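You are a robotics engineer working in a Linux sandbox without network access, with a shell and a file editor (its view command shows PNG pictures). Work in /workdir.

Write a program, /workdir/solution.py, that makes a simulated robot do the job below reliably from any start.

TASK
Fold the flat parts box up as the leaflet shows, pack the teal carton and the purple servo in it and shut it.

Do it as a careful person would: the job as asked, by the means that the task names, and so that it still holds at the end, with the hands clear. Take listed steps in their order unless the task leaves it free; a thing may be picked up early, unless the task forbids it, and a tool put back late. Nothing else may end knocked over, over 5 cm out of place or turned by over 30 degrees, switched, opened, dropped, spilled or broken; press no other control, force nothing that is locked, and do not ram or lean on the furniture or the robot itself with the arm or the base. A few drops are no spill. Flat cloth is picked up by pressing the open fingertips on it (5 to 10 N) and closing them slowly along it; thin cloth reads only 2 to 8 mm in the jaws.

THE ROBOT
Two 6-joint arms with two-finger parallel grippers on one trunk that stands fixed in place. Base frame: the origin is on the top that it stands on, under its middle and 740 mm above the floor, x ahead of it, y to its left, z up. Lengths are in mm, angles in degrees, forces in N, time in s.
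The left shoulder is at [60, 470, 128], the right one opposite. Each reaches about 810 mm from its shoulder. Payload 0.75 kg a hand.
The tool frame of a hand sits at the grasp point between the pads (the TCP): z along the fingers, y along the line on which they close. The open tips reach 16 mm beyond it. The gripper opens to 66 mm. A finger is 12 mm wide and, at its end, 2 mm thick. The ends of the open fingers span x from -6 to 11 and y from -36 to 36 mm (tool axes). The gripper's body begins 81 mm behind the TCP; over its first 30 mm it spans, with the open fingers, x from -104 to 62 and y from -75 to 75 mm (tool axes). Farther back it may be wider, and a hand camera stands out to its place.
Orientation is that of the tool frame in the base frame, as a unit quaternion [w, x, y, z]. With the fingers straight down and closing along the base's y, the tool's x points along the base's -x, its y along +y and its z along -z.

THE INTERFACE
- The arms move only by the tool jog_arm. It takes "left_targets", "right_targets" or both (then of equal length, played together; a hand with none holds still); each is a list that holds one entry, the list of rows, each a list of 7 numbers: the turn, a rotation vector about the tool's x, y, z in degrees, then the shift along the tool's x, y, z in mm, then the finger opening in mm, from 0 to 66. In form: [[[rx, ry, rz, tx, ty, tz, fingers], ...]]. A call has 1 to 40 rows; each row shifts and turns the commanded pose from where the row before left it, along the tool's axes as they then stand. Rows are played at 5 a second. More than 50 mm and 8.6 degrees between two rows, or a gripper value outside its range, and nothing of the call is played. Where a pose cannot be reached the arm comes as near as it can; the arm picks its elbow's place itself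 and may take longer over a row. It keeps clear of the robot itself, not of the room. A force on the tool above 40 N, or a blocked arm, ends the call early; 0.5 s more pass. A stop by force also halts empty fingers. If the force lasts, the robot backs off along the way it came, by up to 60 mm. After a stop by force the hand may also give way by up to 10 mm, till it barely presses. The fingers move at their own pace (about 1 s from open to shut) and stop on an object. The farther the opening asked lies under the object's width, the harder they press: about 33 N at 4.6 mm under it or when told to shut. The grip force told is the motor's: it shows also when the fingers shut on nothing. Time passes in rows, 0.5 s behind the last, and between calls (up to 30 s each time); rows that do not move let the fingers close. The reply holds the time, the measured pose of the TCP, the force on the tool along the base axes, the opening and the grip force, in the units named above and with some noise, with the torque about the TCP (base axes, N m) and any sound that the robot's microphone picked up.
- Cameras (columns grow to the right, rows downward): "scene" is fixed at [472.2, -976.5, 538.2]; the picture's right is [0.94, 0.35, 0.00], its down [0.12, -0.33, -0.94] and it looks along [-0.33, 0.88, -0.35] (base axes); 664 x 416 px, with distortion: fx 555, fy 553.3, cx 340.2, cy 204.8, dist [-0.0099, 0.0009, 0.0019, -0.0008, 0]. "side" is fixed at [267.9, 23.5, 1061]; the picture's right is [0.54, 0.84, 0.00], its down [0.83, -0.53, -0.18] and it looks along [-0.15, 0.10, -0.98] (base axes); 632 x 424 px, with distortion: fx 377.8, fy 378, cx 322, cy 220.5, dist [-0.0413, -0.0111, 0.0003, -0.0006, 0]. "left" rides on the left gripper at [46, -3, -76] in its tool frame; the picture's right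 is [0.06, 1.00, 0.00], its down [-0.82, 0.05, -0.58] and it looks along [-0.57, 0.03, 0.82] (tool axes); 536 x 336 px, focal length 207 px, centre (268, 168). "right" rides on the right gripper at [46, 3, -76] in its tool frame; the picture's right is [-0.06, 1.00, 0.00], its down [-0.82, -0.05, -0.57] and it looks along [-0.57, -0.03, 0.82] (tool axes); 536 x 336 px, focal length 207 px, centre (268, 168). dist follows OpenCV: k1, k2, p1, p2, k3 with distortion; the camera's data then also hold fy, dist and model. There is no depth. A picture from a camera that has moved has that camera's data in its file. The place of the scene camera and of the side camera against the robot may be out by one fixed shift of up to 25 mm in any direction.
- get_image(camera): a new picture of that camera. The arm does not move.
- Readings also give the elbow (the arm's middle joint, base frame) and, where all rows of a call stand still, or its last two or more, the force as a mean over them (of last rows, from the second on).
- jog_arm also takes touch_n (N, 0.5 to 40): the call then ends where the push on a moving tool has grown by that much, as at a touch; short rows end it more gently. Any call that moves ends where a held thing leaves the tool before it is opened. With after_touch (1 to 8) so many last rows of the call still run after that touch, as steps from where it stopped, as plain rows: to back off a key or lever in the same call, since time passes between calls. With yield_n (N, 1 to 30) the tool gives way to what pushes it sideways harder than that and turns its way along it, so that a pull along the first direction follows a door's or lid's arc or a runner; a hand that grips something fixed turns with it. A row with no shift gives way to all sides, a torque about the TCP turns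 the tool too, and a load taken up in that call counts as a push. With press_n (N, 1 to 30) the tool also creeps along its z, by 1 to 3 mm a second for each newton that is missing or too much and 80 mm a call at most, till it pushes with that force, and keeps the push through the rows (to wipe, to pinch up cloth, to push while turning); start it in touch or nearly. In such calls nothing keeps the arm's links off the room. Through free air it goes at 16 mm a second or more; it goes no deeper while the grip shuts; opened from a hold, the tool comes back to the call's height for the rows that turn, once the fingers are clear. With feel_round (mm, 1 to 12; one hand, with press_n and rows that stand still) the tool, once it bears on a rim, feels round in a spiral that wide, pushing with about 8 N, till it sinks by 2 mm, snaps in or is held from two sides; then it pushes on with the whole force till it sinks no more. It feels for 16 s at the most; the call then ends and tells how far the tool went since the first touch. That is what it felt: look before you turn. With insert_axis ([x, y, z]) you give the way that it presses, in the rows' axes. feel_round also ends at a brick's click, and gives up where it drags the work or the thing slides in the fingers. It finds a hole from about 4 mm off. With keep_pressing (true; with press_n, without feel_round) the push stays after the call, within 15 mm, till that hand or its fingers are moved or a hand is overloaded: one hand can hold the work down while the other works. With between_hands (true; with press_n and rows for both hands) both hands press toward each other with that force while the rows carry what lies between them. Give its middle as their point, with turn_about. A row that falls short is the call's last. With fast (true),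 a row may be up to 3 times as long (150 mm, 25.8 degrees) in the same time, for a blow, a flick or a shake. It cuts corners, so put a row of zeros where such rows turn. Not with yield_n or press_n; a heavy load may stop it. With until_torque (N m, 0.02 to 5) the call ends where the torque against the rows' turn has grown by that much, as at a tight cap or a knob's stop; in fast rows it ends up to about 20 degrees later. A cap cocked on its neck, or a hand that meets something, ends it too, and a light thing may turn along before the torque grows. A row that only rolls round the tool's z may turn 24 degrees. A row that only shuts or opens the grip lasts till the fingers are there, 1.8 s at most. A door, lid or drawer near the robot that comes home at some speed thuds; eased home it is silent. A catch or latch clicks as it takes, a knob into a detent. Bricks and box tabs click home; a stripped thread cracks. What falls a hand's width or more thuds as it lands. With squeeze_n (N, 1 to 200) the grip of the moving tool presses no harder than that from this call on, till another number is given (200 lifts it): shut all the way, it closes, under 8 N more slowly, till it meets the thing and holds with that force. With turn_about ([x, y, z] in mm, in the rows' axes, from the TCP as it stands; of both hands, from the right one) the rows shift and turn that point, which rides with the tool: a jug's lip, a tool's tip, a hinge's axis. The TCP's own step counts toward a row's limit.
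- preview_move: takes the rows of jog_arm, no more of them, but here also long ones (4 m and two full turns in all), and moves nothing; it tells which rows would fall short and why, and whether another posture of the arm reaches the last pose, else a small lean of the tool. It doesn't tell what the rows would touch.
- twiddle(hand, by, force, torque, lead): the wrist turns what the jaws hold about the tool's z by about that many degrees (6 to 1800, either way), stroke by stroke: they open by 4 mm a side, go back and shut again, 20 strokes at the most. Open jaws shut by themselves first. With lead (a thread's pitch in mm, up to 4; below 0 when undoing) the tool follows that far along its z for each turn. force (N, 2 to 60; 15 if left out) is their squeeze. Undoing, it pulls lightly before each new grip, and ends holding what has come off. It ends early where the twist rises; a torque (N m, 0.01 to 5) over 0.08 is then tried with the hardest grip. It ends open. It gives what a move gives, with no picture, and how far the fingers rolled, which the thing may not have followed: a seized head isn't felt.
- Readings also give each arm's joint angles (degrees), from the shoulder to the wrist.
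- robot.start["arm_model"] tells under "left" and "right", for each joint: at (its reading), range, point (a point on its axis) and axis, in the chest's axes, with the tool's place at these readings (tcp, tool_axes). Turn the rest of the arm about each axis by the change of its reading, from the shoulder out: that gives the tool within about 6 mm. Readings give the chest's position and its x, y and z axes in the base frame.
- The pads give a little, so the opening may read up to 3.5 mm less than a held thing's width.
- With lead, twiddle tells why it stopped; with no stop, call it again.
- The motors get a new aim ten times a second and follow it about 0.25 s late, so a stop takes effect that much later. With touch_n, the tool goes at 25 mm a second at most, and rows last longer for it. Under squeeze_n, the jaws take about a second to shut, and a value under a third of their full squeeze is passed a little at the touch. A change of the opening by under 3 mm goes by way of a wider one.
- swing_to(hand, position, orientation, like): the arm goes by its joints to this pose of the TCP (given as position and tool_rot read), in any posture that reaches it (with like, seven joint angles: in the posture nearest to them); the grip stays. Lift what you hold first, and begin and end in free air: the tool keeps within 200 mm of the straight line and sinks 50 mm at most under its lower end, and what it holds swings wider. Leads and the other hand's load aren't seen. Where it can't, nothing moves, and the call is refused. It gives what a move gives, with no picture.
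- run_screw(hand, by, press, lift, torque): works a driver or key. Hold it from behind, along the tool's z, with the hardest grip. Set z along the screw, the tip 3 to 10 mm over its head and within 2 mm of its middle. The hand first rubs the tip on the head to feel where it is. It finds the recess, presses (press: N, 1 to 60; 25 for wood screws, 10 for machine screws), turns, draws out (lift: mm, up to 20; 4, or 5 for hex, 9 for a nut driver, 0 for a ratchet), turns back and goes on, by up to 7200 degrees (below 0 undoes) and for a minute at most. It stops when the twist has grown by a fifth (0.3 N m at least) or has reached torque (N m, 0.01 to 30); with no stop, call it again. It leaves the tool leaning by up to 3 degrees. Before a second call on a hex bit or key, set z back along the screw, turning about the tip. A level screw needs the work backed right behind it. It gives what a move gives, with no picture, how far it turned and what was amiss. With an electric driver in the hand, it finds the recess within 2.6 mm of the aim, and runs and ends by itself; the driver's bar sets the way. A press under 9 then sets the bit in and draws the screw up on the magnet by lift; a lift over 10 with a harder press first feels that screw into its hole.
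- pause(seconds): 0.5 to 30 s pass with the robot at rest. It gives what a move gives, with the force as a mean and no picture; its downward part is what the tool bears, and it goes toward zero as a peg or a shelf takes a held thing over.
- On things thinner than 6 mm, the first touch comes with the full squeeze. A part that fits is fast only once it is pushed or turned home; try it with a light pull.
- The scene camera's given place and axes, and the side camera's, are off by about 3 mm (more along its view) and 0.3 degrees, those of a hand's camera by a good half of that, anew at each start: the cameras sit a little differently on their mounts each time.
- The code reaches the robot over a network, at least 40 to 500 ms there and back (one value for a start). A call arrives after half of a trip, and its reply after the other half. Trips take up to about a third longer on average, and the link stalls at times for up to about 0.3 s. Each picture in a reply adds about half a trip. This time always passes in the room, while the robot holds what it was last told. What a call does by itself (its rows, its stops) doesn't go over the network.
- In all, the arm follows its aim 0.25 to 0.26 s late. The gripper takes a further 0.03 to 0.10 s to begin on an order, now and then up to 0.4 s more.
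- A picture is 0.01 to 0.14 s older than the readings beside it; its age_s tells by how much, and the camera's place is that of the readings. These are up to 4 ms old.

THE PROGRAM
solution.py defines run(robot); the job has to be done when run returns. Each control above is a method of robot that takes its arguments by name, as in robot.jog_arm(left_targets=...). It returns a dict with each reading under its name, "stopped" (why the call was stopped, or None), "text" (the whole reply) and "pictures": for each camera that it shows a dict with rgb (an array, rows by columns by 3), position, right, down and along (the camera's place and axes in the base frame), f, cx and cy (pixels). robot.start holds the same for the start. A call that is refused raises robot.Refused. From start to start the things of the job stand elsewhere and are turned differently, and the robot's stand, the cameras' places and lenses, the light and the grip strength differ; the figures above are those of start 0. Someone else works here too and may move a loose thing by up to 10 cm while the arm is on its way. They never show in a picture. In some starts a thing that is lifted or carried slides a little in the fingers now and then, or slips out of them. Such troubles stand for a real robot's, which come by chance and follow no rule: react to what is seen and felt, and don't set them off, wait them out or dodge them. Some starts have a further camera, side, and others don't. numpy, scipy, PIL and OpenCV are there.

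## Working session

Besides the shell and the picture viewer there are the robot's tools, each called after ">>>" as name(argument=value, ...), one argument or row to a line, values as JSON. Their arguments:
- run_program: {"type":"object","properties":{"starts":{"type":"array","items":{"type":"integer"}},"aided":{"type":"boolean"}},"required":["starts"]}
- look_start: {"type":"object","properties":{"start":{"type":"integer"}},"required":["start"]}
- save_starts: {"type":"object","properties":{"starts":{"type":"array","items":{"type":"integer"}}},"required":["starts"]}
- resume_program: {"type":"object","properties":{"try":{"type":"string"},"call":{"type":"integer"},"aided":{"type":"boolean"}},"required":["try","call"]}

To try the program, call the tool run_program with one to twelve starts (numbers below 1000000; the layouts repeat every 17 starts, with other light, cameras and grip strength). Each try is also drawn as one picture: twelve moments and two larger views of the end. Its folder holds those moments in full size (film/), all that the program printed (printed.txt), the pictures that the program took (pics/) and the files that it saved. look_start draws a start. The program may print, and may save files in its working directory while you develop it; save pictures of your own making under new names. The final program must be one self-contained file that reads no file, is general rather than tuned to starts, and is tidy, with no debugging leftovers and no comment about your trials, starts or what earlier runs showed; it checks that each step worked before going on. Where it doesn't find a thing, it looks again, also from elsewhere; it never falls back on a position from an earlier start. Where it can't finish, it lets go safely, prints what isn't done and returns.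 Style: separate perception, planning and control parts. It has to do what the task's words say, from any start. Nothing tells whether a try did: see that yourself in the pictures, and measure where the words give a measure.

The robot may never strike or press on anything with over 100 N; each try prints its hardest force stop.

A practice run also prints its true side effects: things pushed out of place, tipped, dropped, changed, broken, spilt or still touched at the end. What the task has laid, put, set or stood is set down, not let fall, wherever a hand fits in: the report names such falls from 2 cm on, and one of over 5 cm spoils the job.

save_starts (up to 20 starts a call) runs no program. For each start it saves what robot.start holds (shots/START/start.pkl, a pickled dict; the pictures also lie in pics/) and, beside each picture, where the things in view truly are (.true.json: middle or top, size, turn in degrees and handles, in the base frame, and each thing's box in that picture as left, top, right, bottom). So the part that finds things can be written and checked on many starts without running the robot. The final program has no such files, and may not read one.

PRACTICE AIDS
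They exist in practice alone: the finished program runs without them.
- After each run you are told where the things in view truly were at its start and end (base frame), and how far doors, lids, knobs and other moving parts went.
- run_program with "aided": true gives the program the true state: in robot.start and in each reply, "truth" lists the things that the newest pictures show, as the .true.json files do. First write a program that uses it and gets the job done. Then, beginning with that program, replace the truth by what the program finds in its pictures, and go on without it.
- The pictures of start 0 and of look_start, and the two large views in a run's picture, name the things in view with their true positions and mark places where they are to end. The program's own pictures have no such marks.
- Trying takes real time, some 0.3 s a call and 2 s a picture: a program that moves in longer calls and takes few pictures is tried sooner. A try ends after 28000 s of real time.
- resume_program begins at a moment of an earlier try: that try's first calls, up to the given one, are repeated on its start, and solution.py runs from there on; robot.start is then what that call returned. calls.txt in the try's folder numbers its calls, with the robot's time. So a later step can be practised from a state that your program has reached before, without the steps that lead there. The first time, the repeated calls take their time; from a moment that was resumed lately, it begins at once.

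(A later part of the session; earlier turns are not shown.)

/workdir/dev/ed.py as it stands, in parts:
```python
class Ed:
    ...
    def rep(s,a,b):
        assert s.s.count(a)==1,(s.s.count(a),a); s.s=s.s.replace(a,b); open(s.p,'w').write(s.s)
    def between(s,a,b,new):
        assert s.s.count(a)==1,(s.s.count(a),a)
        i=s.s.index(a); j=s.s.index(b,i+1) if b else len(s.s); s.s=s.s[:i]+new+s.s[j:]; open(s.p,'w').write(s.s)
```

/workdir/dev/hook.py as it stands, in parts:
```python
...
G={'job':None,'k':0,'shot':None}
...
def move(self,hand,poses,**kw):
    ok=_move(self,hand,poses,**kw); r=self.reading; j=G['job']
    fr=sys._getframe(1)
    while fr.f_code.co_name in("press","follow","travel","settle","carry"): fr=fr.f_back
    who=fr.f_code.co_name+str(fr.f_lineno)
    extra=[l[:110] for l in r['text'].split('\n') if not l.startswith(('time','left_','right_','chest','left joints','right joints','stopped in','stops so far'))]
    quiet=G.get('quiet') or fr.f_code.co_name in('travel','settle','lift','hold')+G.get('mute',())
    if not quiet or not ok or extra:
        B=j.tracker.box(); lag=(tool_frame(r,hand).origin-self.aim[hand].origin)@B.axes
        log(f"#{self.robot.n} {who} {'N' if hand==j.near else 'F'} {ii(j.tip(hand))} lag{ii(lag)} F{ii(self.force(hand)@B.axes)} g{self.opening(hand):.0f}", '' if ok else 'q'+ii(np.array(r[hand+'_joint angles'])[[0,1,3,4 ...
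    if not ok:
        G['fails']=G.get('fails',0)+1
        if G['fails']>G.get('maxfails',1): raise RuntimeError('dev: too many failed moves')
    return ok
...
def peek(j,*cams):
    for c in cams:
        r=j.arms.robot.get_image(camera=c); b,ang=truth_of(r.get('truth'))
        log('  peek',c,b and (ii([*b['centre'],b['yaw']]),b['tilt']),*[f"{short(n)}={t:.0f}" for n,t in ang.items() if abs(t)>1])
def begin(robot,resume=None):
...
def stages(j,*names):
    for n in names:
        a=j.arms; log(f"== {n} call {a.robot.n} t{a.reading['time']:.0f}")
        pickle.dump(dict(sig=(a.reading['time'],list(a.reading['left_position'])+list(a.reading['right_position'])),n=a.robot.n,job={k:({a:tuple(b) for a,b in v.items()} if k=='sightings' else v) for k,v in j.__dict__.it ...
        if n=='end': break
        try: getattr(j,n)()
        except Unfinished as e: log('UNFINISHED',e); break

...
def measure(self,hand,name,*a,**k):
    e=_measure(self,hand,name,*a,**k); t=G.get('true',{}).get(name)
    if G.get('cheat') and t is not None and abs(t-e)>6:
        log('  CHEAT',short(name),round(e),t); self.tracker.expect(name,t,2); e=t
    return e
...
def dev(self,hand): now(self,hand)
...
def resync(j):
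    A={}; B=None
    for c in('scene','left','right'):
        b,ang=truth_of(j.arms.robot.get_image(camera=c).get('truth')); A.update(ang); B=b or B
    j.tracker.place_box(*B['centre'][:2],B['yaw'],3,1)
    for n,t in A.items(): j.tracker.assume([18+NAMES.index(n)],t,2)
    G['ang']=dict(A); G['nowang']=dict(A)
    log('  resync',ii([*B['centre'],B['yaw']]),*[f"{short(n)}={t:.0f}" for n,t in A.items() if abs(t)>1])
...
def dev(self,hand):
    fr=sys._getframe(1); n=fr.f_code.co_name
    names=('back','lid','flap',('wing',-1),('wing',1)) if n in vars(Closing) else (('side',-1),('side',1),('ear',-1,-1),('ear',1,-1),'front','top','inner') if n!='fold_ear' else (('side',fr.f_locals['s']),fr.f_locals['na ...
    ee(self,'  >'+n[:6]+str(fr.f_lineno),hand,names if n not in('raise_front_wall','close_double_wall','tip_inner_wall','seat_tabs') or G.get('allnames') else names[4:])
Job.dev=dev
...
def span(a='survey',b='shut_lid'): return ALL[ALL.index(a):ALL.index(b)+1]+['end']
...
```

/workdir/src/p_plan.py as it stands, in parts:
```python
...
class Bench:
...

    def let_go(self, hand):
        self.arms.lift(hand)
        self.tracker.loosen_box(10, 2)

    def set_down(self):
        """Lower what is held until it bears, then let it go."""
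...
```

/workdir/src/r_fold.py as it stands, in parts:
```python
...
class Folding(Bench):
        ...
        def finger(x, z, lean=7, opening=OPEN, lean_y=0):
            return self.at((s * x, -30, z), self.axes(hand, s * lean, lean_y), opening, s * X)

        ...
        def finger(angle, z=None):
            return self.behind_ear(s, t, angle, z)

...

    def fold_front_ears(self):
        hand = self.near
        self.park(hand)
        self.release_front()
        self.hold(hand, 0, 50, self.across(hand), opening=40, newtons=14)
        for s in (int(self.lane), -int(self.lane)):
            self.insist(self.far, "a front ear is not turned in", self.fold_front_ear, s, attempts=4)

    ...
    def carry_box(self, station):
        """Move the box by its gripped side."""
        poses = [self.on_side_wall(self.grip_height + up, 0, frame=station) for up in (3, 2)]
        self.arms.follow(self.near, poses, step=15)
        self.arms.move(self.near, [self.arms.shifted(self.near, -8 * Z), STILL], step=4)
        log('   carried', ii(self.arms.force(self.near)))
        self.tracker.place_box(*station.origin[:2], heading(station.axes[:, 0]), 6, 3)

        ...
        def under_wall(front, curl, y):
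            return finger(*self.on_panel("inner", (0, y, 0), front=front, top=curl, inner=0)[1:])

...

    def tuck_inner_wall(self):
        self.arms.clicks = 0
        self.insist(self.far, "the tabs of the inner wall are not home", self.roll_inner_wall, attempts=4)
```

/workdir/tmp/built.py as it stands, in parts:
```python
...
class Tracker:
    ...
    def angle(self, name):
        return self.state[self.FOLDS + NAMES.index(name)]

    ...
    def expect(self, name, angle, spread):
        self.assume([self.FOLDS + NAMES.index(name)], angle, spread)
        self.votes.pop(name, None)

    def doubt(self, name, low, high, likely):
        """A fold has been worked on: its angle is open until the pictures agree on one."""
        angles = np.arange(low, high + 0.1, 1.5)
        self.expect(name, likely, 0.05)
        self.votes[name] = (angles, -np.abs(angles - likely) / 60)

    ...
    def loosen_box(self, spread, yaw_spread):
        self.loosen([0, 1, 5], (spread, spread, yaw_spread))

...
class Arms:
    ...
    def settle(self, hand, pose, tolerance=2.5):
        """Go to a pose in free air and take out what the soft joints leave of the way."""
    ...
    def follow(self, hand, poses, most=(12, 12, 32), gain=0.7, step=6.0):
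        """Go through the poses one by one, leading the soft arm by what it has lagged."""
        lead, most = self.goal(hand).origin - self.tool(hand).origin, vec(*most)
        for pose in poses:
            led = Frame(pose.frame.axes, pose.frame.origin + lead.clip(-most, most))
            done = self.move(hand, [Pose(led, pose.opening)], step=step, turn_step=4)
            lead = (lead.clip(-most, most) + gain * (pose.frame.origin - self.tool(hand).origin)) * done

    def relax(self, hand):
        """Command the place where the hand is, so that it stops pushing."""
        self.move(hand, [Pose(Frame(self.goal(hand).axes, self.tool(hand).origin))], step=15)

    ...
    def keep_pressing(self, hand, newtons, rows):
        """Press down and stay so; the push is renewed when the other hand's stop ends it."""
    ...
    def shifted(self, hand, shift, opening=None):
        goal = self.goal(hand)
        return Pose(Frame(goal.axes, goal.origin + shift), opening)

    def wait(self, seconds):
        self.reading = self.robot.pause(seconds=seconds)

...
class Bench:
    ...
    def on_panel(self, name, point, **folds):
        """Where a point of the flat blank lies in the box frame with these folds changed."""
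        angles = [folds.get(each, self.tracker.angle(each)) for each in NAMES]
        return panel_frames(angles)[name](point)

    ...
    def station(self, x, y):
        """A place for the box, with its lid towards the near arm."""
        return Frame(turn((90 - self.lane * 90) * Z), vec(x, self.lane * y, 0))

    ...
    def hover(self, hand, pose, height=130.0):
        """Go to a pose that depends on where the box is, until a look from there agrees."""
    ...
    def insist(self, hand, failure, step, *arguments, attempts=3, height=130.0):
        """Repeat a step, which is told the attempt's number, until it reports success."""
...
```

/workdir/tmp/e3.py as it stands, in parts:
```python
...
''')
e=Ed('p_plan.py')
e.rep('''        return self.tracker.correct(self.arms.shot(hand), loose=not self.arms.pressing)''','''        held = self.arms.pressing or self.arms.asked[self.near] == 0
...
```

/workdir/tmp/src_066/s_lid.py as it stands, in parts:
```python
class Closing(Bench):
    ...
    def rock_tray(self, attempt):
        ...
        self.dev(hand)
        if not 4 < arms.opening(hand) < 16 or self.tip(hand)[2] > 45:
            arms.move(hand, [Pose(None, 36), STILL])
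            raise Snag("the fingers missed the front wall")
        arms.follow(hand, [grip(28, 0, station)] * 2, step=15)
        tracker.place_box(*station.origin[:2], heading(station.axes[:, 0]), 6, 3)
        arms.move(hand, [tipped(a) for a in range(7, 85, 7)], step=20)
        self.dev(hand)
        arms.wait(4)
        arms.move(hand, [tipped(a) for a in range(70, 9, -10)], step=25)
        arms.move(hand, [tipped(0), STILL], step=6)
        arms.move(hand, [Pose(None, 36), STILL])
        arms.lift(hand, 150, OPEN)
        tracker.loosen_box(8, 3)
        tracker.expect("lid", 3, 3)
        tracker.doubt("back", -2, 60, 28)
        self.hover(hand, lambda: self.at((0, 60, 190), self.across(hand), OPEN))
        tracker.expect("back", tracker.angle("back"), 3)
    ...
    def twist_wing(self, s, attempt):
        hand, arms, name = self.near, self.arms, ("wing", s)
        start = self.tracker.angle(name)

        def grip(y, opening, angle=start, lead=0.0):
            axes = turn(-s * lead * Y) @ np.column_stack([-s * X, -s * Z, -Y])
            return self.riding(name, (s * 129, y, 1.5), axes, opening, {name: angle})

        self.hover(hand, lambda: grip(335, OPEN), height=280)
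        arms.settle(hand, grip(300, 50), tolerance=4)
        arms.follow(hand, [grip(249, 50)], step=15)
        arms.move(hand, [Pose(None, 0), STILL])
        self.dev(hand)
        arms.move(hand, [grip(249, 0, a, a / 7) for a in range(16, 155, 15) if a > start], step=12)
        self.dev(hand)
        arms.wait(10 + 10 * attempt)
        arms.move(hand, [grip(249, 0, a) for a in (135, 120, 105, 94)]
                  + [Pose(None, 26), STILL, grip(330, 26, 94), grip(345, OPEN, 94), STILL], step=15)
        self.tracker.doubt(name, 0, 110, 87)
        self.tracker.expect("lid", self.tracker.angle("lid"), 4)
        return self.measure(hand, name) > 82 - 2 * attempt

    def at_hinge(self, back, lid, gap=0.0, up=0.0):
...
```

View /workdir/start0/pics/000_side.png

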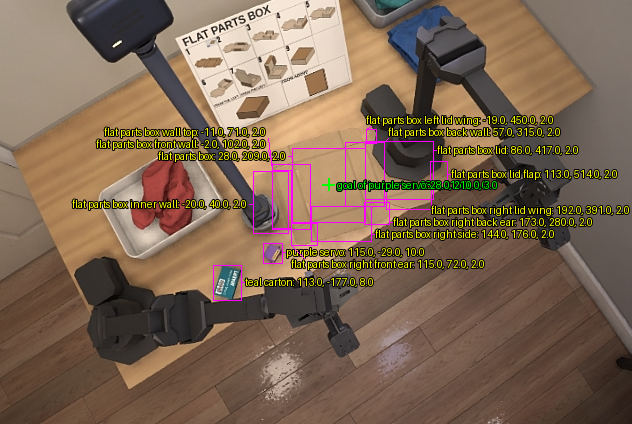

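```bash
cd /workdir; python3 - <<'E'
exec(open('dev/ed.py').read()); e=Ed('r_fold.py')
e.between("        def under_wall(front, curl, y):","        tracker.loosen_box(4, 2)\n        tracker.expect(\"top\", 25, 10)",'''        def under_wall(front, curl):
            return finger(*self.on_panel("inner", (0, 19 - INNER_EDGE, 0), front=front, top=curl / 2, inner=curl / 2)[1:])

        self.carry_box(self.station(160, 190))
        self.hover(hand, lambda: finger(-190, 90, 10), height=90)
        self.hover(hand, lambda: finger(-INNER_EDGE - 14, 45), height=60)
        arms.settle(hand, finger(-INNER_EDGE - 14, 8), tolerance=3)
        arms.move(self.near, [arms.shifted(self.near, Z * 42), STILL], step=10)
        arms.follow(hand, [finger(4 - INNER_EDGE, 4), finger(12 + 2 * attempt - INNER_EDGE, 4)])
        arms.move(self.near, [arms.shifted(self.near, -Z * 42), STILL], step=10)
        self.dev(hand)
        arms.move(hand, [finger(14 - INNER_EDGE, 10), under_wall(0, 35), under_wall(3, 52), under_wall(10, 64)], step=4)
        self.dev(hand)
        for a in (20, 30, 40, 50, 60, 70, 79):
            arms.move(hand, [under_wall(a, 66)], step=6)
            self.dev(hand)
        arms.wait(2)
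        arms.move(hand, [under_wall(70, 50), finger(-150, 100, 20), finger(-160, 130, 20), STILL], step=20)
''')
E
cat dev/ed.py; sed -n '/def raise_front_wall/,/def fold_front(/p' src/r_fold.py
cat > solution.py <<'E'
exec(open('/workdir/dev/hook.py').read())
def run(robot):
    G['maxfails']=6; G['quiet']=1; G['allnames']=1
    j=begin(robot,('066_start44','fold_front')); resync(j)
    j.arms.keep_pressing(j.near,14,0)
    j.insist(j.far,'ear',j.fold_front_ear,1)
    stages(j,*span('fold_front','tuck_inner_wall')); peek(j,'scene')
E
```

```text
class Ed:
    def __init__(s,name): s.p='/workdir/src/'+name; s.s=open(s.p).read()
    def rep(s,a,b):
        assert s.s.count(a)==1,(s.s.count(a),a); s.s=s.s.replace(a,b); open(s.p,'w').write(s.s)
    def between(s,a,b,new):
        assert s.s.count(a)==1,(s.s.count(a),a)
        i=s.s.index(a); j=s.s.index(b,i+1) if b else len(s.s); s.s=s.s[:i]+new+s.s[j:]; open(s.p,'w').write(s.s)
    def raise_front_wall(self, attempt):
        """The near hand lifts the box, so that a far fingertip gets under the inner wall's
        edge. That finger curls the inner wall and pushes the front wall up."""
        hand, arms, tracker = self.far, self.arms, self.tracker

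        def finger(y, z, lean=26):
            return self.at((0, y, z), self.across(hand, -lean), OPEN, -Y)

        def under_wall(front, curl):
            return finger(*self.on_panel("inner", (0, 19 - INNER_EDGE, 0), front=front, top=curl / 2, inner=curl / 2)[1:])

        self.carry_box(self.station(160, 190))
        self.hover(hand, lambda: finger(-190, 90, 10), height=90)
        self.hover(hand, lambda: finger(-INNER_EDGE - 14, 45), height=60)
        arms.settle(hand, finger(-INNER_EDGE - 14, 8), tolerance=3)
        arms.move(self.near, [arms.shifted(self.near, Z * 42), STILL], step=10)
        arms.follow(hand, [finger(4 - INNER_EDGE, 4), finger(12 + 2 * attempt - INNER_EDGE, 4)])
        arms.move(self.near, [arms.shifted(self.near, -Z * 42), STILL], step=10)
        self.dev(hand)
        arms.move(hand, [finger(14 - INNER_EDGE, 10), under_wall(0, 35), under_wall(3, 52), under_wall(10, 64)], step=4)
        self.dev(hand)
        for a in (20, 30, 40, 50, 60, 70, 79):
            arms.move(hand, [under_wall(a, 66)], step=6)
            self.dev(hand)
        arms.wait(2)
        arms.move(hand, [under_wall(70, 50), finger(-150, 100, 20), finger(-160, 130, 20), STILL], step=20)
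        tracker.loosen_box(4, 2)
        tracker.expect("top", 25, 10)
        tracker.expect("inner", 3, 4)
        tracker.doubt("front", -2, 95, 45)
        return self.measure(hand, "front", [self.view(hand, 0, -150, 140, -10)]) > 30

    def fold_front(self):
```

>>> resume_program(
  try="066_start44",
  call=183,
  aided=true,
)

```text
start 44: the program ran to its end; ended at 498 s after 121 calls; force stops 0; side effects: post box right side is still touched; picture: runs/072_start44/film.png
truly, at the start (base frame, mm): flat parts box middle [100.0, -156.0, 2.0], turned -177.0 degrees; teal carton middle [80.0, 209.0, 8.0], turned -31.0 degrees; flat parts box inside top [100.0, -157.0, 3.0], turned -177.0 degrees; purple servo middle [123.0, 84.0, 10.0], turned -149.0 degrees; box leaflet middle [481.0, -187.0, 133.0], turned -102.0 degrees; flat parts box left side middle [220.0, -150.0, 2.0], turned to 0.0 degrees (shut 90.0, open 0.0); red t-shirt middle [337.0, 247.0, 40.0]; flat parts box left back ear middle [225.0, -258.0, 2.0], turned to 0.0 degrees (shut 90.0, open 0.0); flat parts box left front ear middle [216.0, -43.0, 2.0], turned to -0.0 degrees (shut 90.0, open 0.0); white basket middle [325.0, 265.0, 30.0], turned -90.0 degrees; flat parts box left lid wing middle [219.0, -370.0, 2.0], turned to 0.0 degrees (shut 90.0, open 0.0); flat parts box back wall middle [105.0, -266.0, 2.0], turned to -0.0 degrees (shut 90.0, open 0.0); flat parts box front wall middle [95.0, -45.0, 2.0], turned to -0.0 degrees (shut 90.0, open 0.0); flat parts box wall top middle [94.0, -13.0, 2.0], turned to -0.0 degrees (shut 90.0, open 0.0); flat parts box inner wall middle [92.0, 19.0, 2.0], turned to -0.0 degrees (shut 90.0, open 0.0); flat parts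 box lid middle [109.0, -372.0, 2.0], turned to 0.0 degrees (shut 90.0, open 0.0)
truly, at the end (base frame, mm): flat parts box middle [161.0, -128.0, 2.0], turned -179.0 degrees; teal carton middle [80.0, 209.0, 8.0], turned -31.0 degrees; flat parts box inside top [161.0, -130.0, 3.0], turned -179.0 degrees; purple servo middle [15.0, 297.0, 10.0], turned 97.0 degrees; flat parts box right side middle [68.0, -130.0, 31.0], turned to 88.8 degrees (shut 90.0, open 0.0); flat parts box wall top middle [159.0, -50.0, 60.0], turned to 80.7 degrees (shut 90.0, open 0.0); flat parts box right back ear middle [57.0, -235.0, 30.0], turned to -26.6 degrees (shut 90.0, open 0.0); flat parts box inner wall middle [159.0, -54.0, 32.0], turned to 98.5 degrees (shut 90.0, open 0.0); flat parts box front wall middle [159.0, -47.0, 31.0], turned to 89.6 degrees (shut 90.0, open 0.0); flat parts box right front ear middle [96.0, -51.0, 31.0], turned to 89.6 degrees (shut 90.0, open 0.0); flat parts box left front ear middle [220.0, -49.0, 30.0], turned to 89.6 degrees (shut 90.0, open 0.0); flat parts box back wall middle [163.0, -239.0, 2.0], turned to 0.2 degrees (shut 90.0, open 0.0); flat parts box left side middle [251.0, -127.0, 31.0], turned to 91.3 degrees (shut 90.0, open 0.0); flat parts box left back ear middle [223.0, -205.0, 30.0], turned to 90.1 degrees (shut 90.0, open 0.0); flat parts box right lid wing middle [55.0, -350.0, 2.0], turned to 0.2 degrees (shut 90.0, open 0.0); flat parts box lid middle [165.0, -345.0, 2.0], turned to -0.1 degrees (shut 90.0, open 0.0)
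truly, parts that move: flat parts box left side turns from 90 (shut) to 0 (open) degrees: 0 at the start, 0 to 91.9 on the way, 91.3 at the end; flat parts box left back ear turns from 90 (shut) to 0 (open) degrees: 0 at the start, 0 to 90.3 on the way, 90.1 at the end; flat parts box left front ear turns from 90 (shut) to 0 (open) degrees: -0 at the start, -0 to 93.7 on the way, 89.6 at the end; flat parts box left lid wing turns from 90 (shut) to 0 (open) degrees: 0 at the start, 0 to 0 on the way, 0 at the end; flat parts box back wall turns from 90 (shut) to 0 (open) degrees: -0 at the start, -3.2 to 0.4 on the way, 0.2 at the end; flat parts box front wall turns from 90 (shut) to 0 (open) degrees: -0 at the start, -0 to 91 on the way, 89.6 at the end; flat parts box wall top turns from 90 (shut) to 0 (open) degrees: -0 at the start, -0 to 96.7 on the way, 80.7 at the end; flat parts box inner wall turns from 90 (shut) to 0 (open) degrees: -0 at the start, -0 to 109.1 on the way, 98.5 at the end
```

```bash
cd /workdir; cat runs/072*/log.txt | cut -c1-170
```

```text
reaim left (32 4 -8) (-5 9 3)
reaim right (29 -42 -6) (9 -7 1)
  resync (176 -207 2 -176) e++=-27 e+-=60 e-+=90 s+=89 e--=92 s-=79
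   holds right 14 (-4 -12 36)
   station 160
   slid (-16 -1) rest (1 -0) lead (2 -11 -3) (-3 9 13)
   holds right 14 (-3 -6 19)
  >fold_e1520 t356 s+=80 e+-=153 (50 -32 17) F(-0 -21 -1) g36 lean(-8 -23) T(163 -204 2 -176 0)
  L2l  53/124 (158 -204 -176) T(163 -204 -176) s+=80/84 e+-=86/90[4]
== fold_front call 206 t360
  >grip_s1572 t377 s-=80 s+=88 e--=92 e+-=86 front=0 top=0 inner=-0 (95 28 24) F(0 2 3) g2 lean(0 10) T(150 -204 2 -175 0)
   carried (-1 -11 23)
  L4l  38/86 (157 -191 182) T(162 -194 -178) s+=88/90
  >raise_1606 t395 s-=80 s+=88 e--=92 e+-=86 front=5 top=2 inner=2 (1 -162 17) F(1 -11 1) g66 lean(-1 -27) T(163 -194 2 -178 0)
  >raise_1608 t400 s-=80 s+=88 e--=92 e+-=86 front=27 top=10 inner=9 (-1 -132 62) F(1 -14 -1) g66 lean(-0 -27) T(164 -195 2 -179 0)
  >raise_1611 t401 s-=80 s+=88 e--=92 e+-=86 front=35 top=10 inner=9 (-1 -121 73) F(1 -14 -1) g66 lean(-0 -27) T(164 -195 2 -179 0)
  >raise_1611 t403 s-=80 s+=88 e--=92 e+-=86 front=45 top=8 inner=7 (-0 -109 83) F(1 -15 -1) g66 lean(-1 -27) T(164 -195 2 -179 0)
  >raise_1611 t405 s-=80 s+=88 e--=92 e+-=87 front=57 top=7 inner=6 (-1 -96 92) F(2 -16 -1) g66 lean(-0 -27) T(164 -195 2 -179 0)
  >raise_1611 t407 s-=80 s+=88 e--=92 e+-=88 front=68 top=6 inner=5 (-1 -81 98) F(1 -16 -1) g66 lean(-0 -27) T(164 -195 2 -179 0)
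  >raise_1611 t409 s-=80 s+=88 e--=92 e+-=89 front=78 top=6 inner=5 (-0 -66 102) F(2 -17 -2) g66 lean(-0 -27) T(164 -195 2 -179 0)
  >raise_1611 t411 s-=80 s+=88 e--=92 e+-=90 front=89 top=5 inner=4 (-0 -51 102) F(2 -19 -2) g66 lean(-0 -27) T(164 -195 2 -179 0)
  >raise_1611 t412 s-=80 s+=88 e--=94 e+-=104 front=91 top=17 inner=11 (-0 -39 100) F(3 -25 -1) g66 lean(-0 -27) T(164 -195 2 -179 0)
  L6l  53/101 (159 -191 180) T(164 -195 -179) front=50/50[7] top=6/25
== advance call 248 t418
   carried (2 -14 25)
  L7l  58/111 (160 -126 180) T(161 -131 -178) top=6/25
== tuck_inner_wall call 258 t438
  L8l  62/149 (159 -127 181) T(160 -129 -178) s-=92/91 front=46/48
  >tip_in1676 t462 s-=92 s+=88 e--=92 e+-=90 front=90 top=69 inner=14 (-1 -80 59) F(2 -14 5) g56 lean(0 -20) T(160 -128 2 -178 0)
  >close_1686 t466 s-=91 s+=89 e--=92 e+-=90 front=89 top=93 inner=31 (3 -77 39) F(-1 3 8) g58 lean(-0 -17) T(160 -128 2 -178 0)
  >close_1694 t468 s-=91 s+=90 e--=90 e+-=90 front=89 top=97 inner=54 (2 -72 23) F(2 -9 3) g38 lean(-0 -8) T(160 -128 2 -178 0)
  >close_1697 t470 s-=91 s+=90 e--=90 e+-=90 front=89 top=97 inner=56 (-0 -67 16) F(2 -11 2) g34 lean(-0 -4) T(160 -128 2 -178 0)
  >close_1697 t472 s-=91 s+=90 e--=90 e+-=90 front=89 top=96 inner=58 (-0 -67 6) F(1 -14 1) g34 lean(-0 -3) T(160 -128 2 -178 0)
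  >close_1697 t473 s-=91 s+=90 e--=90 e+-=90 front=89 top=96 inner=58 (-0 -67 6) F(3 -14 4) g34 lean(-0 -3) T(160 -128 2 -178 0)
  >close_1701 t478 s-=91 s+=89 e--=90 e+-=90 front=90 top=69 inner=109 (-2 -76 7) F(-3 15 3) g12 lean(-0 -1) T(161 -129 2 -179 0)
  >close_1704 t479 s-=91 s+=89 e--=90 e+-=90 front=90 top=72 inner=108 (-2 -78 7) F(-0 -3 -2) g9 lean(-0 -1) T(161 -129 2 -179 0)
   choose [('(25 49)', '(90 80 100)'), ('(15 51)', '(48 33 67)'), ('(15 51)', '(47 54 44)')]
  L11l  81/172 (161 -127 181) T(161 -129 -179) e+-=90/89 front=90/90 top=78/80 inner=101/100
   SOUND heard: click, click
#301 seat_tabs1729 F (1 -75 61) lag(0 2 4) F(-1 8 13) g66   heard: click, click
  >seat_t1730 t496 s-=91 s+=89 e--=90 e+-=91 front=90 top=80 inner=99 (1 -75 61) F(-1 8 13) g66 lean(-0 -10) T(161 -128 2 -179 0)
== end call 303 t498
  peek scene ('(161 -128 2 -179)', 0) s+=89 top=81 e++=-27 inner=98 front=90 e+-=90 e--=90 s-=91 e-+=90
```

```bash
cd /workdir; W=175 dev/C 066_start57 tip_tray; cat src/c_tracker.py
```

```text
# 066_start57
== tip_tray call 400 t690
 L66l 40/83 (159 134 1) T(163 139 1) top=79/90 inner=100/90
 >rock_t1698 t703 back=0 lid=-0 w-=0 (-1 -78 26) F(0 -3 7) g8 lean(-0 0) T(163 140 2 1 0)
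 >rock_t1705 t712 back=79 lid=1 w-=0 (-1 90 163) F(-0 -1 8) g9 lean(-0 84) T(158 107 83 -2 80)
 L67l 35/75 (158 27 -0) T(160 33 1) top=77/90 inner=102/90 back=15/12[10] lid=-3/3
 L68l 38/80 (158 27 0) T(160 33 1) top=77/90 inner=102/90 lid=-3/3
 >rock_t1698 t736 back=15 lid=-3 w+=-0 (0 -80 32) F(1 -2 7) g8 lean(-0 0) T(160 31 2 1 0)
 >rock_t1705 t744 back=77 lid=4 w+=-0 (-1 91 166) F(0 -2 6) g9 lean(0 84) T(157 101 87 -1 81)
 L69l 36/76 (158 27 -0) T(160 34 0) top=74/90 inner=105/90 back=28/25[7]
== raise_back_wall call 437 t760
 L70r 30/66 (160 28 0) T(160 34 0) top=74/90 inner=105/90 lid=-1/3
 holds right 22 (0 -2 25)
 L71l 63/129 (162 29 0) T(161 36 0) top=74/90 inner=105/90
 >steer_1742 t780 back=25 lid=1 flap=35 (-2 287 114) F(5 -4 2) g2 lean(0 26) T(161 38 1 1 0)
 >steer_1744 t789 back=12 lid=97 flap=-0 (-1 86 181) F(-3 11 -3) g2 lean(0 -18) T(161 38 1 1 0)
 >steer_1747 t797 back=86 lid=34 flap=-19 (0 12 217) F(-4 18 -11) g2 lean(0 -9) T(161 39 2 1 0)
 L72l 41/81 (161 30 0) T(161 39 1) top=74/90 inner=105/90 back=46/44 lid=50/49[6]
== fold_wings call 455 t809
 L73l 42/85 (158 30 0) T(161 39 1) top=74/90 inner=105/90
 >twist_1773 t821 back=46 lid=51 w-=1 (-130 115 152) F(-1 -1 6) g2 lean(-0 -3) T(161 39 1 1 0)
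 >twist_1775 t828 lid=52 flap=-30 w-=143 (-49 97 147) F(3 -5 3) g5 lean(0 -5) T(157 43 1 4 0)
 L74l 84/178 (158 32 0) T(158 44 4) top=74/90 inner=105/90 back=40/44 w-=85/93[7]
 L75l 28/62 (160 35 1) T(158 44 4) top=74/90 inner=105/90 w-~93
 >twist_1773 t855 back=40 flap=0 w+=0 (128 117 150) F(7 -10 2) g2 lean(0 -4) T(158 44 1 4 0)
 >twist_1775 t862 lid=54 flap=-22 w+=146 (56 100 147) F(3 -8 4) g6 lean(-0 -4) T(161 45 1 1 0)
 L76l 70/165 (160 35 1) T(160 45 2) top=74/90 inner=105/90 back=38/43 lid~45 flap=-5/3 w+=87/80[1]
 L77l 80/170 (160 35 1) T(160 45 2) top=74/90 inner=105/90 back=38/43 flap=-5/3 w+=87/79
 >twist_1773 t887 lid=53 flap=-5 w+=80 (97 87 153) F(2 -2 4) g2 lean(-0 2) T(160 45 1 2 0)
 >twist_1775 t891 lid=49 flap=-22 w+=142 (60 115 152) F(5 -5 7) g6 lean(-0 1) T(160 45 1 1 0)
 L78l 83/181 (160 35 1) T(160 44 1) top=74/90 inner=105/90 back=37/43 flap=-9/3 w+=87/76[2]
 L79l 71/160 (160 35 1) T(160 44 1) top=74/90 inner=105/90 back=37/43 flap=-9/3 w+=87/76
 >twist_1773 t926 lid=50 flap=-9 w+=78 (101 91 157) F(2 1 2) g2 lean(-0 3) T(160 45 1 1 0)
 >twist_1775 t930 lid=54 flap=-24 w+=146 (56 115 151) F(4 -6 7) g6 lean(-0 2) T(160 44 1 1 0)
 L80l 86/175 (159 35 1) T(160 44 0) top=74/90 inner=105/90 back=36/43 lid~40 flap=-10/3 w+=88/76[2]
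UNFINISHED a wing of the lid is not folded
 peek scene ('(160 44 1 0)', 0) inner=105 front=90 top=74 flap=-10 back=36 w+=88
# ======================================================================================
# Perception
# ======================================================================================


CORNER = (8.0, 33.5)  # tool x and y of the fingertip corner that the hand camera sees


class Shot:
    """One picture of a hand camera, with the readings that belong to it."""

    def __init__(self, hand, picture, reading, mount_errors):
        self.hand = hand
        self.rgb = np.ascontiguousarray(picture["rgb"])
        self.focal, self.centre = picture["f"], vec(picture["cx"], picture["cy"])
        self.tool = tool_frame(reading, hand)
        axes = np.column_stack([picture[key] for key in ("right", "down", "along")])
        self.mount = self.tool.relative(Frame(axes, vec(*picture["position"])))
        error = self.mount_error(reading[hand + "_gripper_width"])
        if error is not None:
            mount_errors.append(error)
        if mount_errors:
            self.mount = Frame(self.mount.axes, self.mount.origin + np.median(mount_errors, 0))
        logs = np.log(self.rgb.astype(np.float32) + 8)
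        self.free = self.clear_of_fingers(reading[hand + "_gripper_width"])
        red, blue = self.rgb[..., 0].astype(float), self.rgb[..., 2]
        dark = (red < 75) & (red < 1.5 * blue + 10)
        robot = cv2.dilate(cv2.morphologyEx(dark.astype(np.uint8), cv2.MORPH_OPEN,
                                            np.ones((7, 7))), np.ones((3, 3)))
        warm = (red > 1.15 * blue + 5) & self.free
        # Channels: brightness, greyness, usable, card-coloured.
        self.layers = np.dstack([logs[..., 1], logs[..., 2] - logs[..., 1],
                                 self.free & (robot == 0), warm]).astype(np.float32)

    def project(self, points):
        """Pixels of points given in the camera's frame."""
        return points[..., :2] / np.maximum(points[..., 2:], 1.0) * self.focal + self.centre

    def mount_error(self, opening):
        """How far the camera sits from its given place, told by the open fingers' corners."""
        if opening < OPEN - 1.5:
            return None
        rows, sums = [], []
        for side in (-1, 1):
            corner = vec(CORNER[0], side * CORNER[1], TIP)
            left, top = np.rint(self.project(self.mount.inside(corner))).astype(int) - 18
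            patch = cv2.resize(self.rgb[top:top + 36, left:left + 36, 0], None, fx=4, fy=4)
            finger, ground = np.percentile(patch, [10, 70])
            if np.percentile(patch[:12], 5) < 0.75 * ground or ground < 2 * finger:
                return None
            down, across = np.nonzero(patch < (finger + ground) / 2)
            apex = np.argmin(down + 0.7 * side * across)
            pixel = vec(left + (across[apex] + 0.5) / 4, top + (down[apex] + 0.5) / 4)
            ray = self.mount.axes @ unit([*((pixel - self.centre) / self.focal), 1])
            rows.append(np.eye(3) - np.outer(ray, ray))
            sums.append(rows[-1] @ (corner - self.mount.origin))
        error = np.linalg.lstsq(np.vstack(rows), np.concatenate(sums), rcond=None)[0]
        fits = norm(np.vstack(rows) @ error - np.concatenate(sums)) < 1.0
        return error if fits and norm(error) < 9 else None

    def clear_of_fingers(self, opening):
        mask = np.ones(self.rgb.shape[:2], np.uint8)
        outline = [(8, -1, 17), (8, 5, 17), (17, 32, -35), (17, 150, -35), (-20, 150, -68),
                   (-20, -1, -68), (-8, -1, 17)]
        for side in (-1, 1):
            corners = np.array(outline, float) + [0, opening / 2, 0]
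            pixels = self.project(self.mount.inside(corners * [1, side, 1]))
            cv2.fillPoly(mask, [np.rint(pixels).astype(np.int32)], 0)
        return mask > 0

    def sample(self, image, pixels):
        grid = np.clip(pixels - 0.5, -99, 999).astype(np.float32).reshape(len(pixels), -1, 2)
        values = cv2.remap(image, grid, None, cv2.INTER_LINEAR)
        return values.reshape(pixels.shape[:-1] + image.shape[2:])

    def line_maps(self, slack):
        """For eight directions: how near each pixel lies to a line on something card-coloured."""
        light = cv2.GaussianBlur(self.layers[..., 0], (0, 0), 1.0)
        dx, dy = (cv2.Sobel(light, -1, *order, scale=1 / 8) for order in ((1, 0), (0, 1)))
        dxx, dxy, dyy = (cv2.Sobel(light, -1, *order, scale=1 / 4) for order in ((2, 0), (1, 1), (0, 2)))
        valid = cv2.erode(self.layers[..., 2], np.ones((5, 5))) * cv2.dilate(self.layers[..., 3], np.ones((5, 5)))
        maps = []
        for direction in np.arange(8) * 22.5:
            a, b = -sin(direction), cos(direction)
            stroke = np.zeros((13, 13), np.float32)
            for t in np.arange(-6, 6.1, 0.25):
                stroke[round(6 - t * a), round(6 + t * b)] += 1 / 49
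            thin = cv2.filter2D(a * a * dxx + 2 * a * b * dxy + b * b * dyy, -1, stroke)
            step = np.abs(cv2.filter2D(a * dx + b * dy, -1, stroke))
            maps.append(np.tanh(np.maximum(thin / 0.025, step / 0.06)) * valid)
        maps = (maps - np.median(maps, 0)).astype(np.float32)
        disc = cv2.getStructuringElement(cv2.MORPH_ELLIPSE, (2 * slack + 1,) * 2)
        maps = np.array([cv2.GaussianBlur(cv2.dilate(each, disc), (0, 0), slack * 0.6) for each in maps])
        return np.pad((maps - 0.2) * self.layers[..., 2], ((0, 0), (1, 1), (1, 1)))


Match = namedtuple("Match", "pieces points pixels normals scale offsets strength usable")
Fit = namedtuple("Fit", "score count state covariance")


class Tracker:
    """Kalman filter over the box's pose, its fold angles and each hand's pose error.

    It is corrected by matching the model's creases and cut edges to a picture.
    """

    BOX = np.arange(6)  # x, y, z, pitch, roll, yaw
    ERROR = {"left": np.arange(6, 12), "right": np.arange(12, 18)}
    FOLDS = 18
    HAND_ERROR = vec(8, 8, 5, 2.6, 2.8, 3.8)

    def __init__(self):
        self.state = np.zeros(self.FOLDS + len(NAMES))
        spread = [0.05] * 6 + [*self.HAND_ERROR] * 2 + [0.05] * len(NAMES)
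        self.covariance = np.diag(np.square(spread))
        self.votes, self.margins = {}, {}
        self.covered = []  # panels that lie out of sight inside the box
        self.random = np.random.default_rng(0)

    # ---- what is believed

    def box(self, state=None):
        x, y, z, pitch, roll, yaw = (self.state if state is None else state)[self.BOX]
        return Frame(turn(yaw * Z) @ turn([pitch, roll, 0]), vec(x, y, z))

    def angle(self, name):
        return self.state[self.FOLDS + NAMES.index(name)]

    def panel(self, name):
        """The frame that maps flat-blank coordinates of a panel into the box frame."""
        return panel_frames(self.state[self.FOLDS:])[name]

    def true_tool(self, hand, read, state=None):
        error = (self.state if state is None else state)[self.ERROR[hand]]
        return Frame(turn(error[3:]) @ read.axes, read.origin + error[:3])

    def read_tool(self, hand, true):
        error = self.state[self.ERROR[hand]]
        return Frame(turn(error[3:]).T @ true.axes, true.origin - error[:3])

    def camera(self, shot, state=None):
        return self.true_tool(shot.hand, shot.tool, state).carry(shot.mount)

    # ---- what the robot's own actions change

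    def assume(self, index, value, spread):
        self.state[index] = value
        self.covariance[index, :] = self.covariance[:, index] = 0
        self.covariance[index, index] = np.square(spread)

    def expect(self, name, angle, spread):
        self.assume([self.FOLDS + NAMES.index(name)], angle, spread)
        self.votes.pop(name, None)

    def doubt(self, name, low, high, likely):
        """A fold has been worked on: its angle is open until the pictures agree on one."""
        angles = np.arange(low, high + 0.1, 1.5)
        self.expect(name, likely, 0.05)
        self.votes[name] = (angles, -np.abs(angles - likely) / 60)

    def place_box(self, x, y, yaw, spread, yaw_spread):
        self.assume([0, 1, 5], (x, y, yaw), (spread, spread, yaw_spread))

    def loosen(self, index, spread):
        self.covariance[index, index] += np.square(spread)

    def loosen_box(self, spread, yaw_spread):
        self.loosen([0, 1, 5], (spread, spread, yaw_spread))

    def loosen_folds(self, spread):
        folded = self.FOLDS + np.flatnonzero(np.abs(self.state[self.FOLDS:]) > 10)
        self.loosen(folded, spread)

    def loosen_hand(self, hand, shift, turned):
        """A hand's error wanders about zero as the hand moves."""
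        index, usual = self.ERROR[hand], self.HAND_ERROR
        change = np.repeat([2 + 0.008 * shift + 0.02 * turned, 0.5 + 0.012 * turned], 3)
        kept = np.sqrt(1 - np.minimum(change / usual, 0.9) ** 2)
        self.state[index] *= kept
        self.covariance[index, :] *= kept[:, None]
        self.covariance[:, index] *= kept
        self.loosen(index, usual * np.sqrt(1 - kept ** 2))

    # ---- matching

    def lines(self, shot, state, pieces):
        """The chosen edge pieces in the box frame, and the camera there."""
        frames = panel_frames(state[self.FOLDS:])
        camera = self.box(state).relative(self.camera(shot, state))
        panel = EDGES.panel[pieces]
        axes = np.array([frame.axes for frame in frames.values()])[panel]
        origins = np.array([frame.origin for frame in frames.values()])[panel]
        middle, span, outward = (np.einsum("nij,nj->ni", axes, column[pieces])
                                 for column in EDGES[:3])
        middle += origins
        sight, face = camera.origin - middle, axes[:, :, 2]
        on_face = EDGES.crease[pieces] | ((sight * outward).sum(1) < 0)
        middle += face * (np.sign((sight * face).sum(1)) * on_face * BOARD / 2)[:, None]
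        return middle, span, outward, camera, frames

    def match(self, shot, state, pieces, reach):
        """How much the picture looks like each piece, at offsets across it (in pixels)."""
        middle, span, outward, camera, frames = self.lines(shot, state, pieces)
        pixels = shot.project(camera.inside(middle))
        along = shot.project(camera.inside(middle + span / 2)) - shot.project(
            camera.inside(middle - span / 2))
        length = np.linalg.norm(along, axis=1)
        normals = along[:, ::-1] * [1, -1] / (length[:, None] + 1e-9)
        gain = ((shot.project(camera.inside(middle + outward)) - pixels) * normals).sum(1)
        normals *= np.where(gain < 0, -1, 1)[:, None]
        depth = camera.inside(middle)[:, 2]
        size = vec(*shot.rgb.shape[1::-1])
        keep = (depth > 30) & (length > 2) & (np.abs(pixels - size / 2) < size / 2 + reach).all(1)
        keep[keep] = ~hidden_by_panels(middle[keep], camera.origin, frames)
        if not keep.any():
            return None
        pieces, pixels, normals, along = pieces[keep], pixels[keep], normals[keep], along[keep]
        scale = shot.focal / depth[keep]

        offsets = np.arange(-reach - 7, reach + 7.1, 0.5)
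        taps = np.linspace(-0.45, 0.45, 7)
        values = shot.sample(shot.layers, pixels[:, None, None]
                             + normals[:, None, None] * offsets[:, None, None]
                             + along[:, None, None] * taps[:, None])
        usable = minimum_filter1d(values[..., 2].min(2), 11, axis=1) > 0.5
        light, grey, _, warm = np.moveaxis(values.mean(2), -1, 0)

        def derivative(profile, width, order):
            centred = profile - profile.mean(1, keepdims=True)
            return gaussian_filter1d(centred, 2 * width, 1, order, truncate=5) * (2 * width) ** order

        thin, wide = derivative(light, 1.1, 2), derivative(light, 2.2, 2)
        step = np.abs(derivative(light, 1.2, 1))
        close = (scale > 1.2)[:, None]
        groove = np.where(close, wide, derivative(light, 1.4, 2)) - 0.35 * step
        lying = ((middle[keep, 2] < 5) & (np.abs(outward[keep, 2]) < 0.2))[:, None]
        folded = (np.abs(state[self.FOLDS + EDGES.panel[pieces]]) > 20)[:, None]
        crease = np.where(folded, np.maximum(groove / 0.025, step / 0.05), groove / 0.012)
        flat_cut = np.maximum(-derivative(grey, 1.2, 1) / 0.015, (thin - 0.35 * step) / 0.04)
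        raised_cut = np.maximum(np.where(close, wide, thin) / 0.06, step / 0.09)
        strength = np.where(EDGES.crease[pieces, None], crease,
                            np.where(lying, flat_cut, raised_cut))
        on_card = np.maximum(np.roll(warm, 8, 1), np.roll(warm, -8, 1)) > 0.5
        strength = np.tanh(strength).clip(0) * on_card * usable
        return Match(pieces, middle[keep], pixels, normals, scale, offsets, strength, usable)

    def jacobian(self, shot, state, found):
        """By how many pixels each piece moves across itself with each entry of the state."""
        box, camera = self.box(state), self.camera(shot, state)
        points = box(found.points)
        local = camera.inside(points)
        slope = np.column_stack([found.normals, -(found.normals * local[:, :2]).sum(1) / local[:, 2]])
        slope = slope * found.scale[:, None] @ camera.axes.T

        def turning(pivot):
            return np.radians(np.cross(points - pivot, slope))

        jacobian = np.zeros((len(points), len(state)))
        jacobian[:, self.BOX] = np.column_stack([slope, turning(box.origin) @ box.axes])
        wrist = self.true_tool(shot.hand, shot.tool, state).origin
        jacobian[:, self.ERROR[shot.hand]] = -np.column_stack([slope, turning(wrist)])
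        frames = panel_frames(state[self.FOLDS:])
        for index, (name, panel) in enumerate(PANELS.items()):
            frame = box.carry(frames[name])
            rate = turning(frame(panel.outward * panel.hinge + Z * BOARD / 2)) @ frame.axes @ np.cross(panel.outward, Z)
            jacobian[:, self.FOLDS + index] = rate * np.isin(EDGES.panel[found.pieces], family(name))
        return jacobian.clip(-40, 40)

    def search(self, shot, prior, covariance, pieces):
        """Cross-entropy search over the poses and the less certain folds, coarse to fine."""
        folds = self.FOLDS + np.flatnonzero(np.diag(covariance)[self.FOLDS:] > 4.5)
        index = np.r_[self.BOX, self.ERROR[shot.hand], folds]
        covariance = covariance[np.ix_(index, index)]
        information, state = np.linalg.inv(covariance), prior.copy()
        for reach, share in ((32, 1.5), (20, 0.4), (10, 0.08), (5, 0.01)):
            found = self.match(shot, state, pieces, reach)
            if found is None:
                break
            jacobian = self.jacobian(shot, state, found)[:, index]
            expected = np.median(np.sqrt(((jacobian @ covariance) * jacobian).sum(1) * share))
            mean, spread = np.zeros(len(index)), covariance * share
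            rows = np.arange(len(jacobian))
            evidence = found.strength - 0.15 * found.usable
            for k in range(7):
                width = max(0.5, min(expected / 3, reach / 7) * 0.75 ** k)
                smooth = gaussian_filter1d(evidence, 2 * width, 1) * np.sqrt(width + 0.5)
                trials = mean + self.random.standard_normal((1200, len(index))) @ np.linalg.cholesky(spread).T
                trials[0] = mean
                columns = np.rint((trials @ jacobian.T - found.offsets[0]) * 2).astype(int)
                away = trials + (state - prior)[index]
                scores = smooth[rows, columns.clip(0, len(found.offsets) - 1)].sum(1)
                scores -= 0.25 * ((away @ information) * away).sum(1)
                best = trials[np.argsort(-scores)[:60]]
                mean, spread = best.mean(0), np.cov(best.T) * 1.3 + covariance * 1e-5
            state[index] += mean
        return state

    def sweep(self, shot, centre, reach, yaws, count):
        """Slide the whole model over the table; the best few places as (x, y, yaw)."""
        middle, span, _, eye, frames = self.lines(shot, self.state, self.settled_pieces())
        seen = np.flatnonzero(~hidden_by_panels(middle, eye.origin, frames))[::2]
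        ends = np.stack([middle[seen] - span[seen] / 2, middle[seen] + span[seen] / 2])
        camera, maps = self.camera(shot), shot.line_maps(4)
        offsets = np.arange(-reach, reach + 1, 7.0)
        places = np.array([(x, y, 0) for x in offsets for y in offsets]) + centre
        origins = camera.inside(places).astype(np.float32)[:, None, None]
        scores = []
        for yaw in yaws:
            local = origins + (ends @ turn(yaw * Z).T @ camera.axes).astype(np.float32)
            a, b = np.moveaxis(shot.project(local), 1, 0)
            way = np.rint(np.arctan2(*(b - a).T[::-1]).T * 8 / np.pi).astype(int) % 8
            column, row = np.moveaxis(((a + b) / 2 + 1).clip(0, vec(*maps.shape[:0:-1]) - 1).astype(int), -1, 0)
            scores.append((maps[way, row, column] * (local[:, 0, :, 2] > 30)).sum(1))
        scores, best = np.array(scores), []
        for _ in range(count):
            turned, place = np.unravel_index(scores.argmax(), scores.shape)
            best.append((*places[place, :2], yaws[turned]))
            close = np.linalg.norm(places - places[place], axis=1) < 22
            scores[np.outer(np.abs(yaws - yaws[turned]) < 13, close)] = -np.inf
        return best

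    @staticmethod
    def peaks(found, slack=0.0):
        """For each piece: the offset and strength of its best match nearby, and if it shows."""
        tolerance = (1.0 + 1.2 * found.scale + slack)[:, None]
        weighted = found.strength * np.exp(-0.5 * (found.offsets / tolerance) ** 2)
        columns = weighted.argmax(1)
        return found.offsets[columns], weighted.max(1), found.usable[:, len(found.offsets) // 2]

    def evidence(self, shot, state, pieces, known=None):
        """Points for the pieces that show and against those that should. Pieces that fall
        on a line which the `known` ones already explain count for nothing."""
        found = self.match(shot, state, pieces, 4)
        if found is None:
            return 0.0, 0
        _, strength, shows = self.peaks(found)
        if known is not None:
            gap = found.pixels[:, None] - known.pixels
            shows = shows & ~((np.abs((gap * known.normals).sum(2)) < 2 + known.scale)
                              & (np.linalg.norm(gap, axis=2) < 9 * known.scale)
                              & (np.abs(found.normals @ known.normals.T) > 0.95)).any(1)
        return float((strength - 0.42)[shows].sum()), int(shows.sum())

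    def pieces_of(self, names):
        """Which pieces move when these panels turn."""
        moving = np.zeros(len(EDGES.panel), bool)
        for name in names:
            members = family(name)
            moving |= np.isin(EDGES.panel, members) & ~(EDGES.crease & (EDGES.panel == members[0]))
        return moving

    def settled_pieces(self):
        """The pieces whose place in the box is known."""
        return np.flatnonzero(~self.pieces_of([*self.votes, *self.covered]))

    def fold_evidence(self, shot, name, angles):
        """How well a panel's edges match the picture at each of these fold angles."""
        open_children = [other for other in self.votes if NAMES.index(other) in family(name)[1:]]
        pieces = np.flatnonzero(self.pieces_of([name]) & ~self.pieces_of(open_children))
        known = self.match(shot, self.state, self.settled_pieces(), 4)
        trial, scores = self.state.copy(), []
        for angle in angles:
            trial[self.FOLDS + NAMES.index(name)] = angle
            scores.append(self.evidence(shot, trial, pieces, known)[0])
        return np.array(scores)

    def vote(self, shot):
        """Add a picture's say on the doubted folds, and close those that it makes clear."""
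        for name in [name for name in NAMES if name in self.votes]:
            angles, votes = self.votes[name]
            votes += self.fold_evidence(shot, name, angles)
            best = angles[np.argmax(gaussian_filter1d(votes, 1.0))]
            self.state[self.FOLDS + NAMES.index(name)] = best
            rival = votes[np.abs(angles - best) > 10].max(initial=0.0)
            self.margins[name] = votes.max() - max(rival, 0.0)
            if self.margins[name] > 4:
                self.expect(name, best, 2)

    def refine(self, shot, prior, covariance, state, pieces):
        """Iterated Kalman correction from the pieces that match."""
        narrowed = covariance
        for slack in (2.0, 1.0, 0.0):
            found = self.match(shot, state, pieces, 6)
            if found is None:
                break
            offsets, strength, _ = self.peaks(found, slack)
            good = strength > 0.35
            if good.sum() < 6:
                break
            jacobian = self.jacobian(shot, state, found)[good]
            noise = np.diag(((0.8 + 1.2 * found.scale[good]) / strength[good]) ** 2)
            cross = covariance @ jacobian.T
            gain = np.linalg.solve(jacobian @ cross + noise, cross.T).T
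            state = prior + gain @ (offsets[good] + jacobian @ (state - prior))
            narrowed = covariance - gain @ cross.T
        return state, (narrowed + narrowed.T) / 2

    def fit(self, shot, spread, place=None):
        """The best explanation of a picture, with the box this much less certain, or at
        another place. The filter stays as it is."""
        prior, covariance, index = self.state.copy(), self.covariance.copy(), [0, 1, 5]
        if place is not None:
            prior[index], covariance[index, :], covariance[:, index] = place, 0, 0
        covariance[index, index] += np.square([spread, spread, spread / 4])
        pieces = self.settled_pieces()
        state = self.search(shot, prior, covariance, pieces)
        state, covariance = self.refine(shot, prior, covariance, state, pieces)
        return Fit(*self.evidence(shot, state, pieces), state, covariance)

    def fit_anywhere(self, shot, centre, reach, yaws, count=3):
        fits = [self.fit(shot, 6, place) for place in self.sweep(shot, centre, reach, yaws, count)]
        return max(fits, key=lambda fit: fit.score)

    def adopt(self, shot, fit):
        self.state, self.covariance = fit.state, fit.covariance
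        self.vote(shot)

    def choose(self, shot, guesses):
        """Adopt the guess, a dict of fold angles and their spreads, that fits a picture best."""
        state, covariance, fits = self.state, self.covariance, []
        for guess in guesses:
            self.state, self.covariance = state.copy(), covariance.copy()
            for name, (angle, spread) in guess.items():
                self.expect(name, angle, spread)
            fits.append(max((self.fit(shot, spread) for spread in (1, 6)), key=lambda fit: fit.score))
        log('   choose', [(ii(fit[:2]), ii([fit.state[18 + NAMES.index(n)] for n in guess])) for fit in fits])
        self.adopt(shot, max(fits, key=lambda fit: fit.score))

    def correct(self, shot, loose):
        """Take in a picture; tells whether the box was recognised in it. A loose box is
        also sought farther off, in case it has been moved."""
        best = self.fit(shot, 1)
        for spread in (6, 16):
            if best.count < 20 or best.score < 0.36 * best.count:
                other = self.fit(shot, spread)
                best = other if other.score > best.score + 2 else best
        if loose and (best.count < 60 or best.score < 0.36 * best.count):
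            other = self.fit_anywhere(shot, self.box().origin, 112, self.state[5] + np.arange(-24, 25, 4))
            if other.score > max(15, 1.15 * best.score + 4, 0.25 * other.count):
                best = other
        self.quality = best[:2]
        if best.count < 15 or best.score < 0.17 * best.count:
            return False
        self.adopt(shot, best)
        return True
```

```bash
cd /workdir; python3 - <<'E'
exec(open('dev/ed.py').read()); e=Ed('r_fold.py')
e.between("        self.dev(hand)\n        arms.move(hand, [finger(14 - INNER_EDGE, 10)","        tracker.doubt(\"front\", -2, 95, 45)",'''        arms.move(hand, [finger(14 - INNER_EDGE, 10), under_wall(0, 35), under_wall(3, 52), under_wall(10, 64)], step=4)
        self.dev(hand)
        arms.move(hand, [under_wall(a, 66) for a in (20, 30, 40, 50, 60, 70, 77)] + [STILL] * 10, step=6)
        self.dev(hand)
        arms.move(hand, [under_wall(70, 50), finger(-150, 100, 20), finger(-160, 130, 20), STILL], step=20)
        tracker.loosen_box(4, 2)
        tracker.expect("top", 7, 6)
        tracker.expect("inner", 3, 4)
''')
e=Ed('p_plan.py')
e.rep('''    def let_go(self, hand):
''','''    def let_go(self, hand):
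        if self.arms.asked[hand] == 0:
            self.arms.relax(hand)
            self.arms.move(hand, [Pose(None, 40), STILL])
''')
e=Ed('s_lid.py')
e.rep("        arms.wait(4)\n","        arms.wait(10)\n")
e.rep('''        self.tracker.doubt(name, 0, 110, 87)
        self.tracker.expect("lid", self.tracker.angle("lid"), 4)
        return self.measure(hand, name) > 82 - 2 * attempt
''','''        tracker.loosen_box(5, 2)
        tracker.expect("back", tracker.angle("back") - 3, 4)
        tracker.expect("lid", tracker.angle("lid"), 4)
        tracker.expect("flap", -4, 5)
        tracker.doubt(name, 0, 110, 87)
        return self.measure(hand, name) > 76 - 3 * attempt
''')
e.rep('''        hand, arms, name = self.near, self.arms, ("wing", s)
        start = self.tracker.angle(name)
''','''        hand, arms, tracker, name = self.near, self.arms, self.tracker, ("wing", s)
        start = tracker.angle(name)
''')
E
cat > tmp/full.py <<'E'
exec(open('/workdir/dev/hook.py').read())
def run(robot):
    G['maxfails']=14; G['quiet']=1
    j=begin(robot)
    stages(j,*span()); peek(j,'scene')
E
cp tmp/full.py solution.py; python3 -c "exec(open('dev/hook.py').read())"; rm -f log.txt; cp -r src tmp/src_073
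```

```text
(no output)
```

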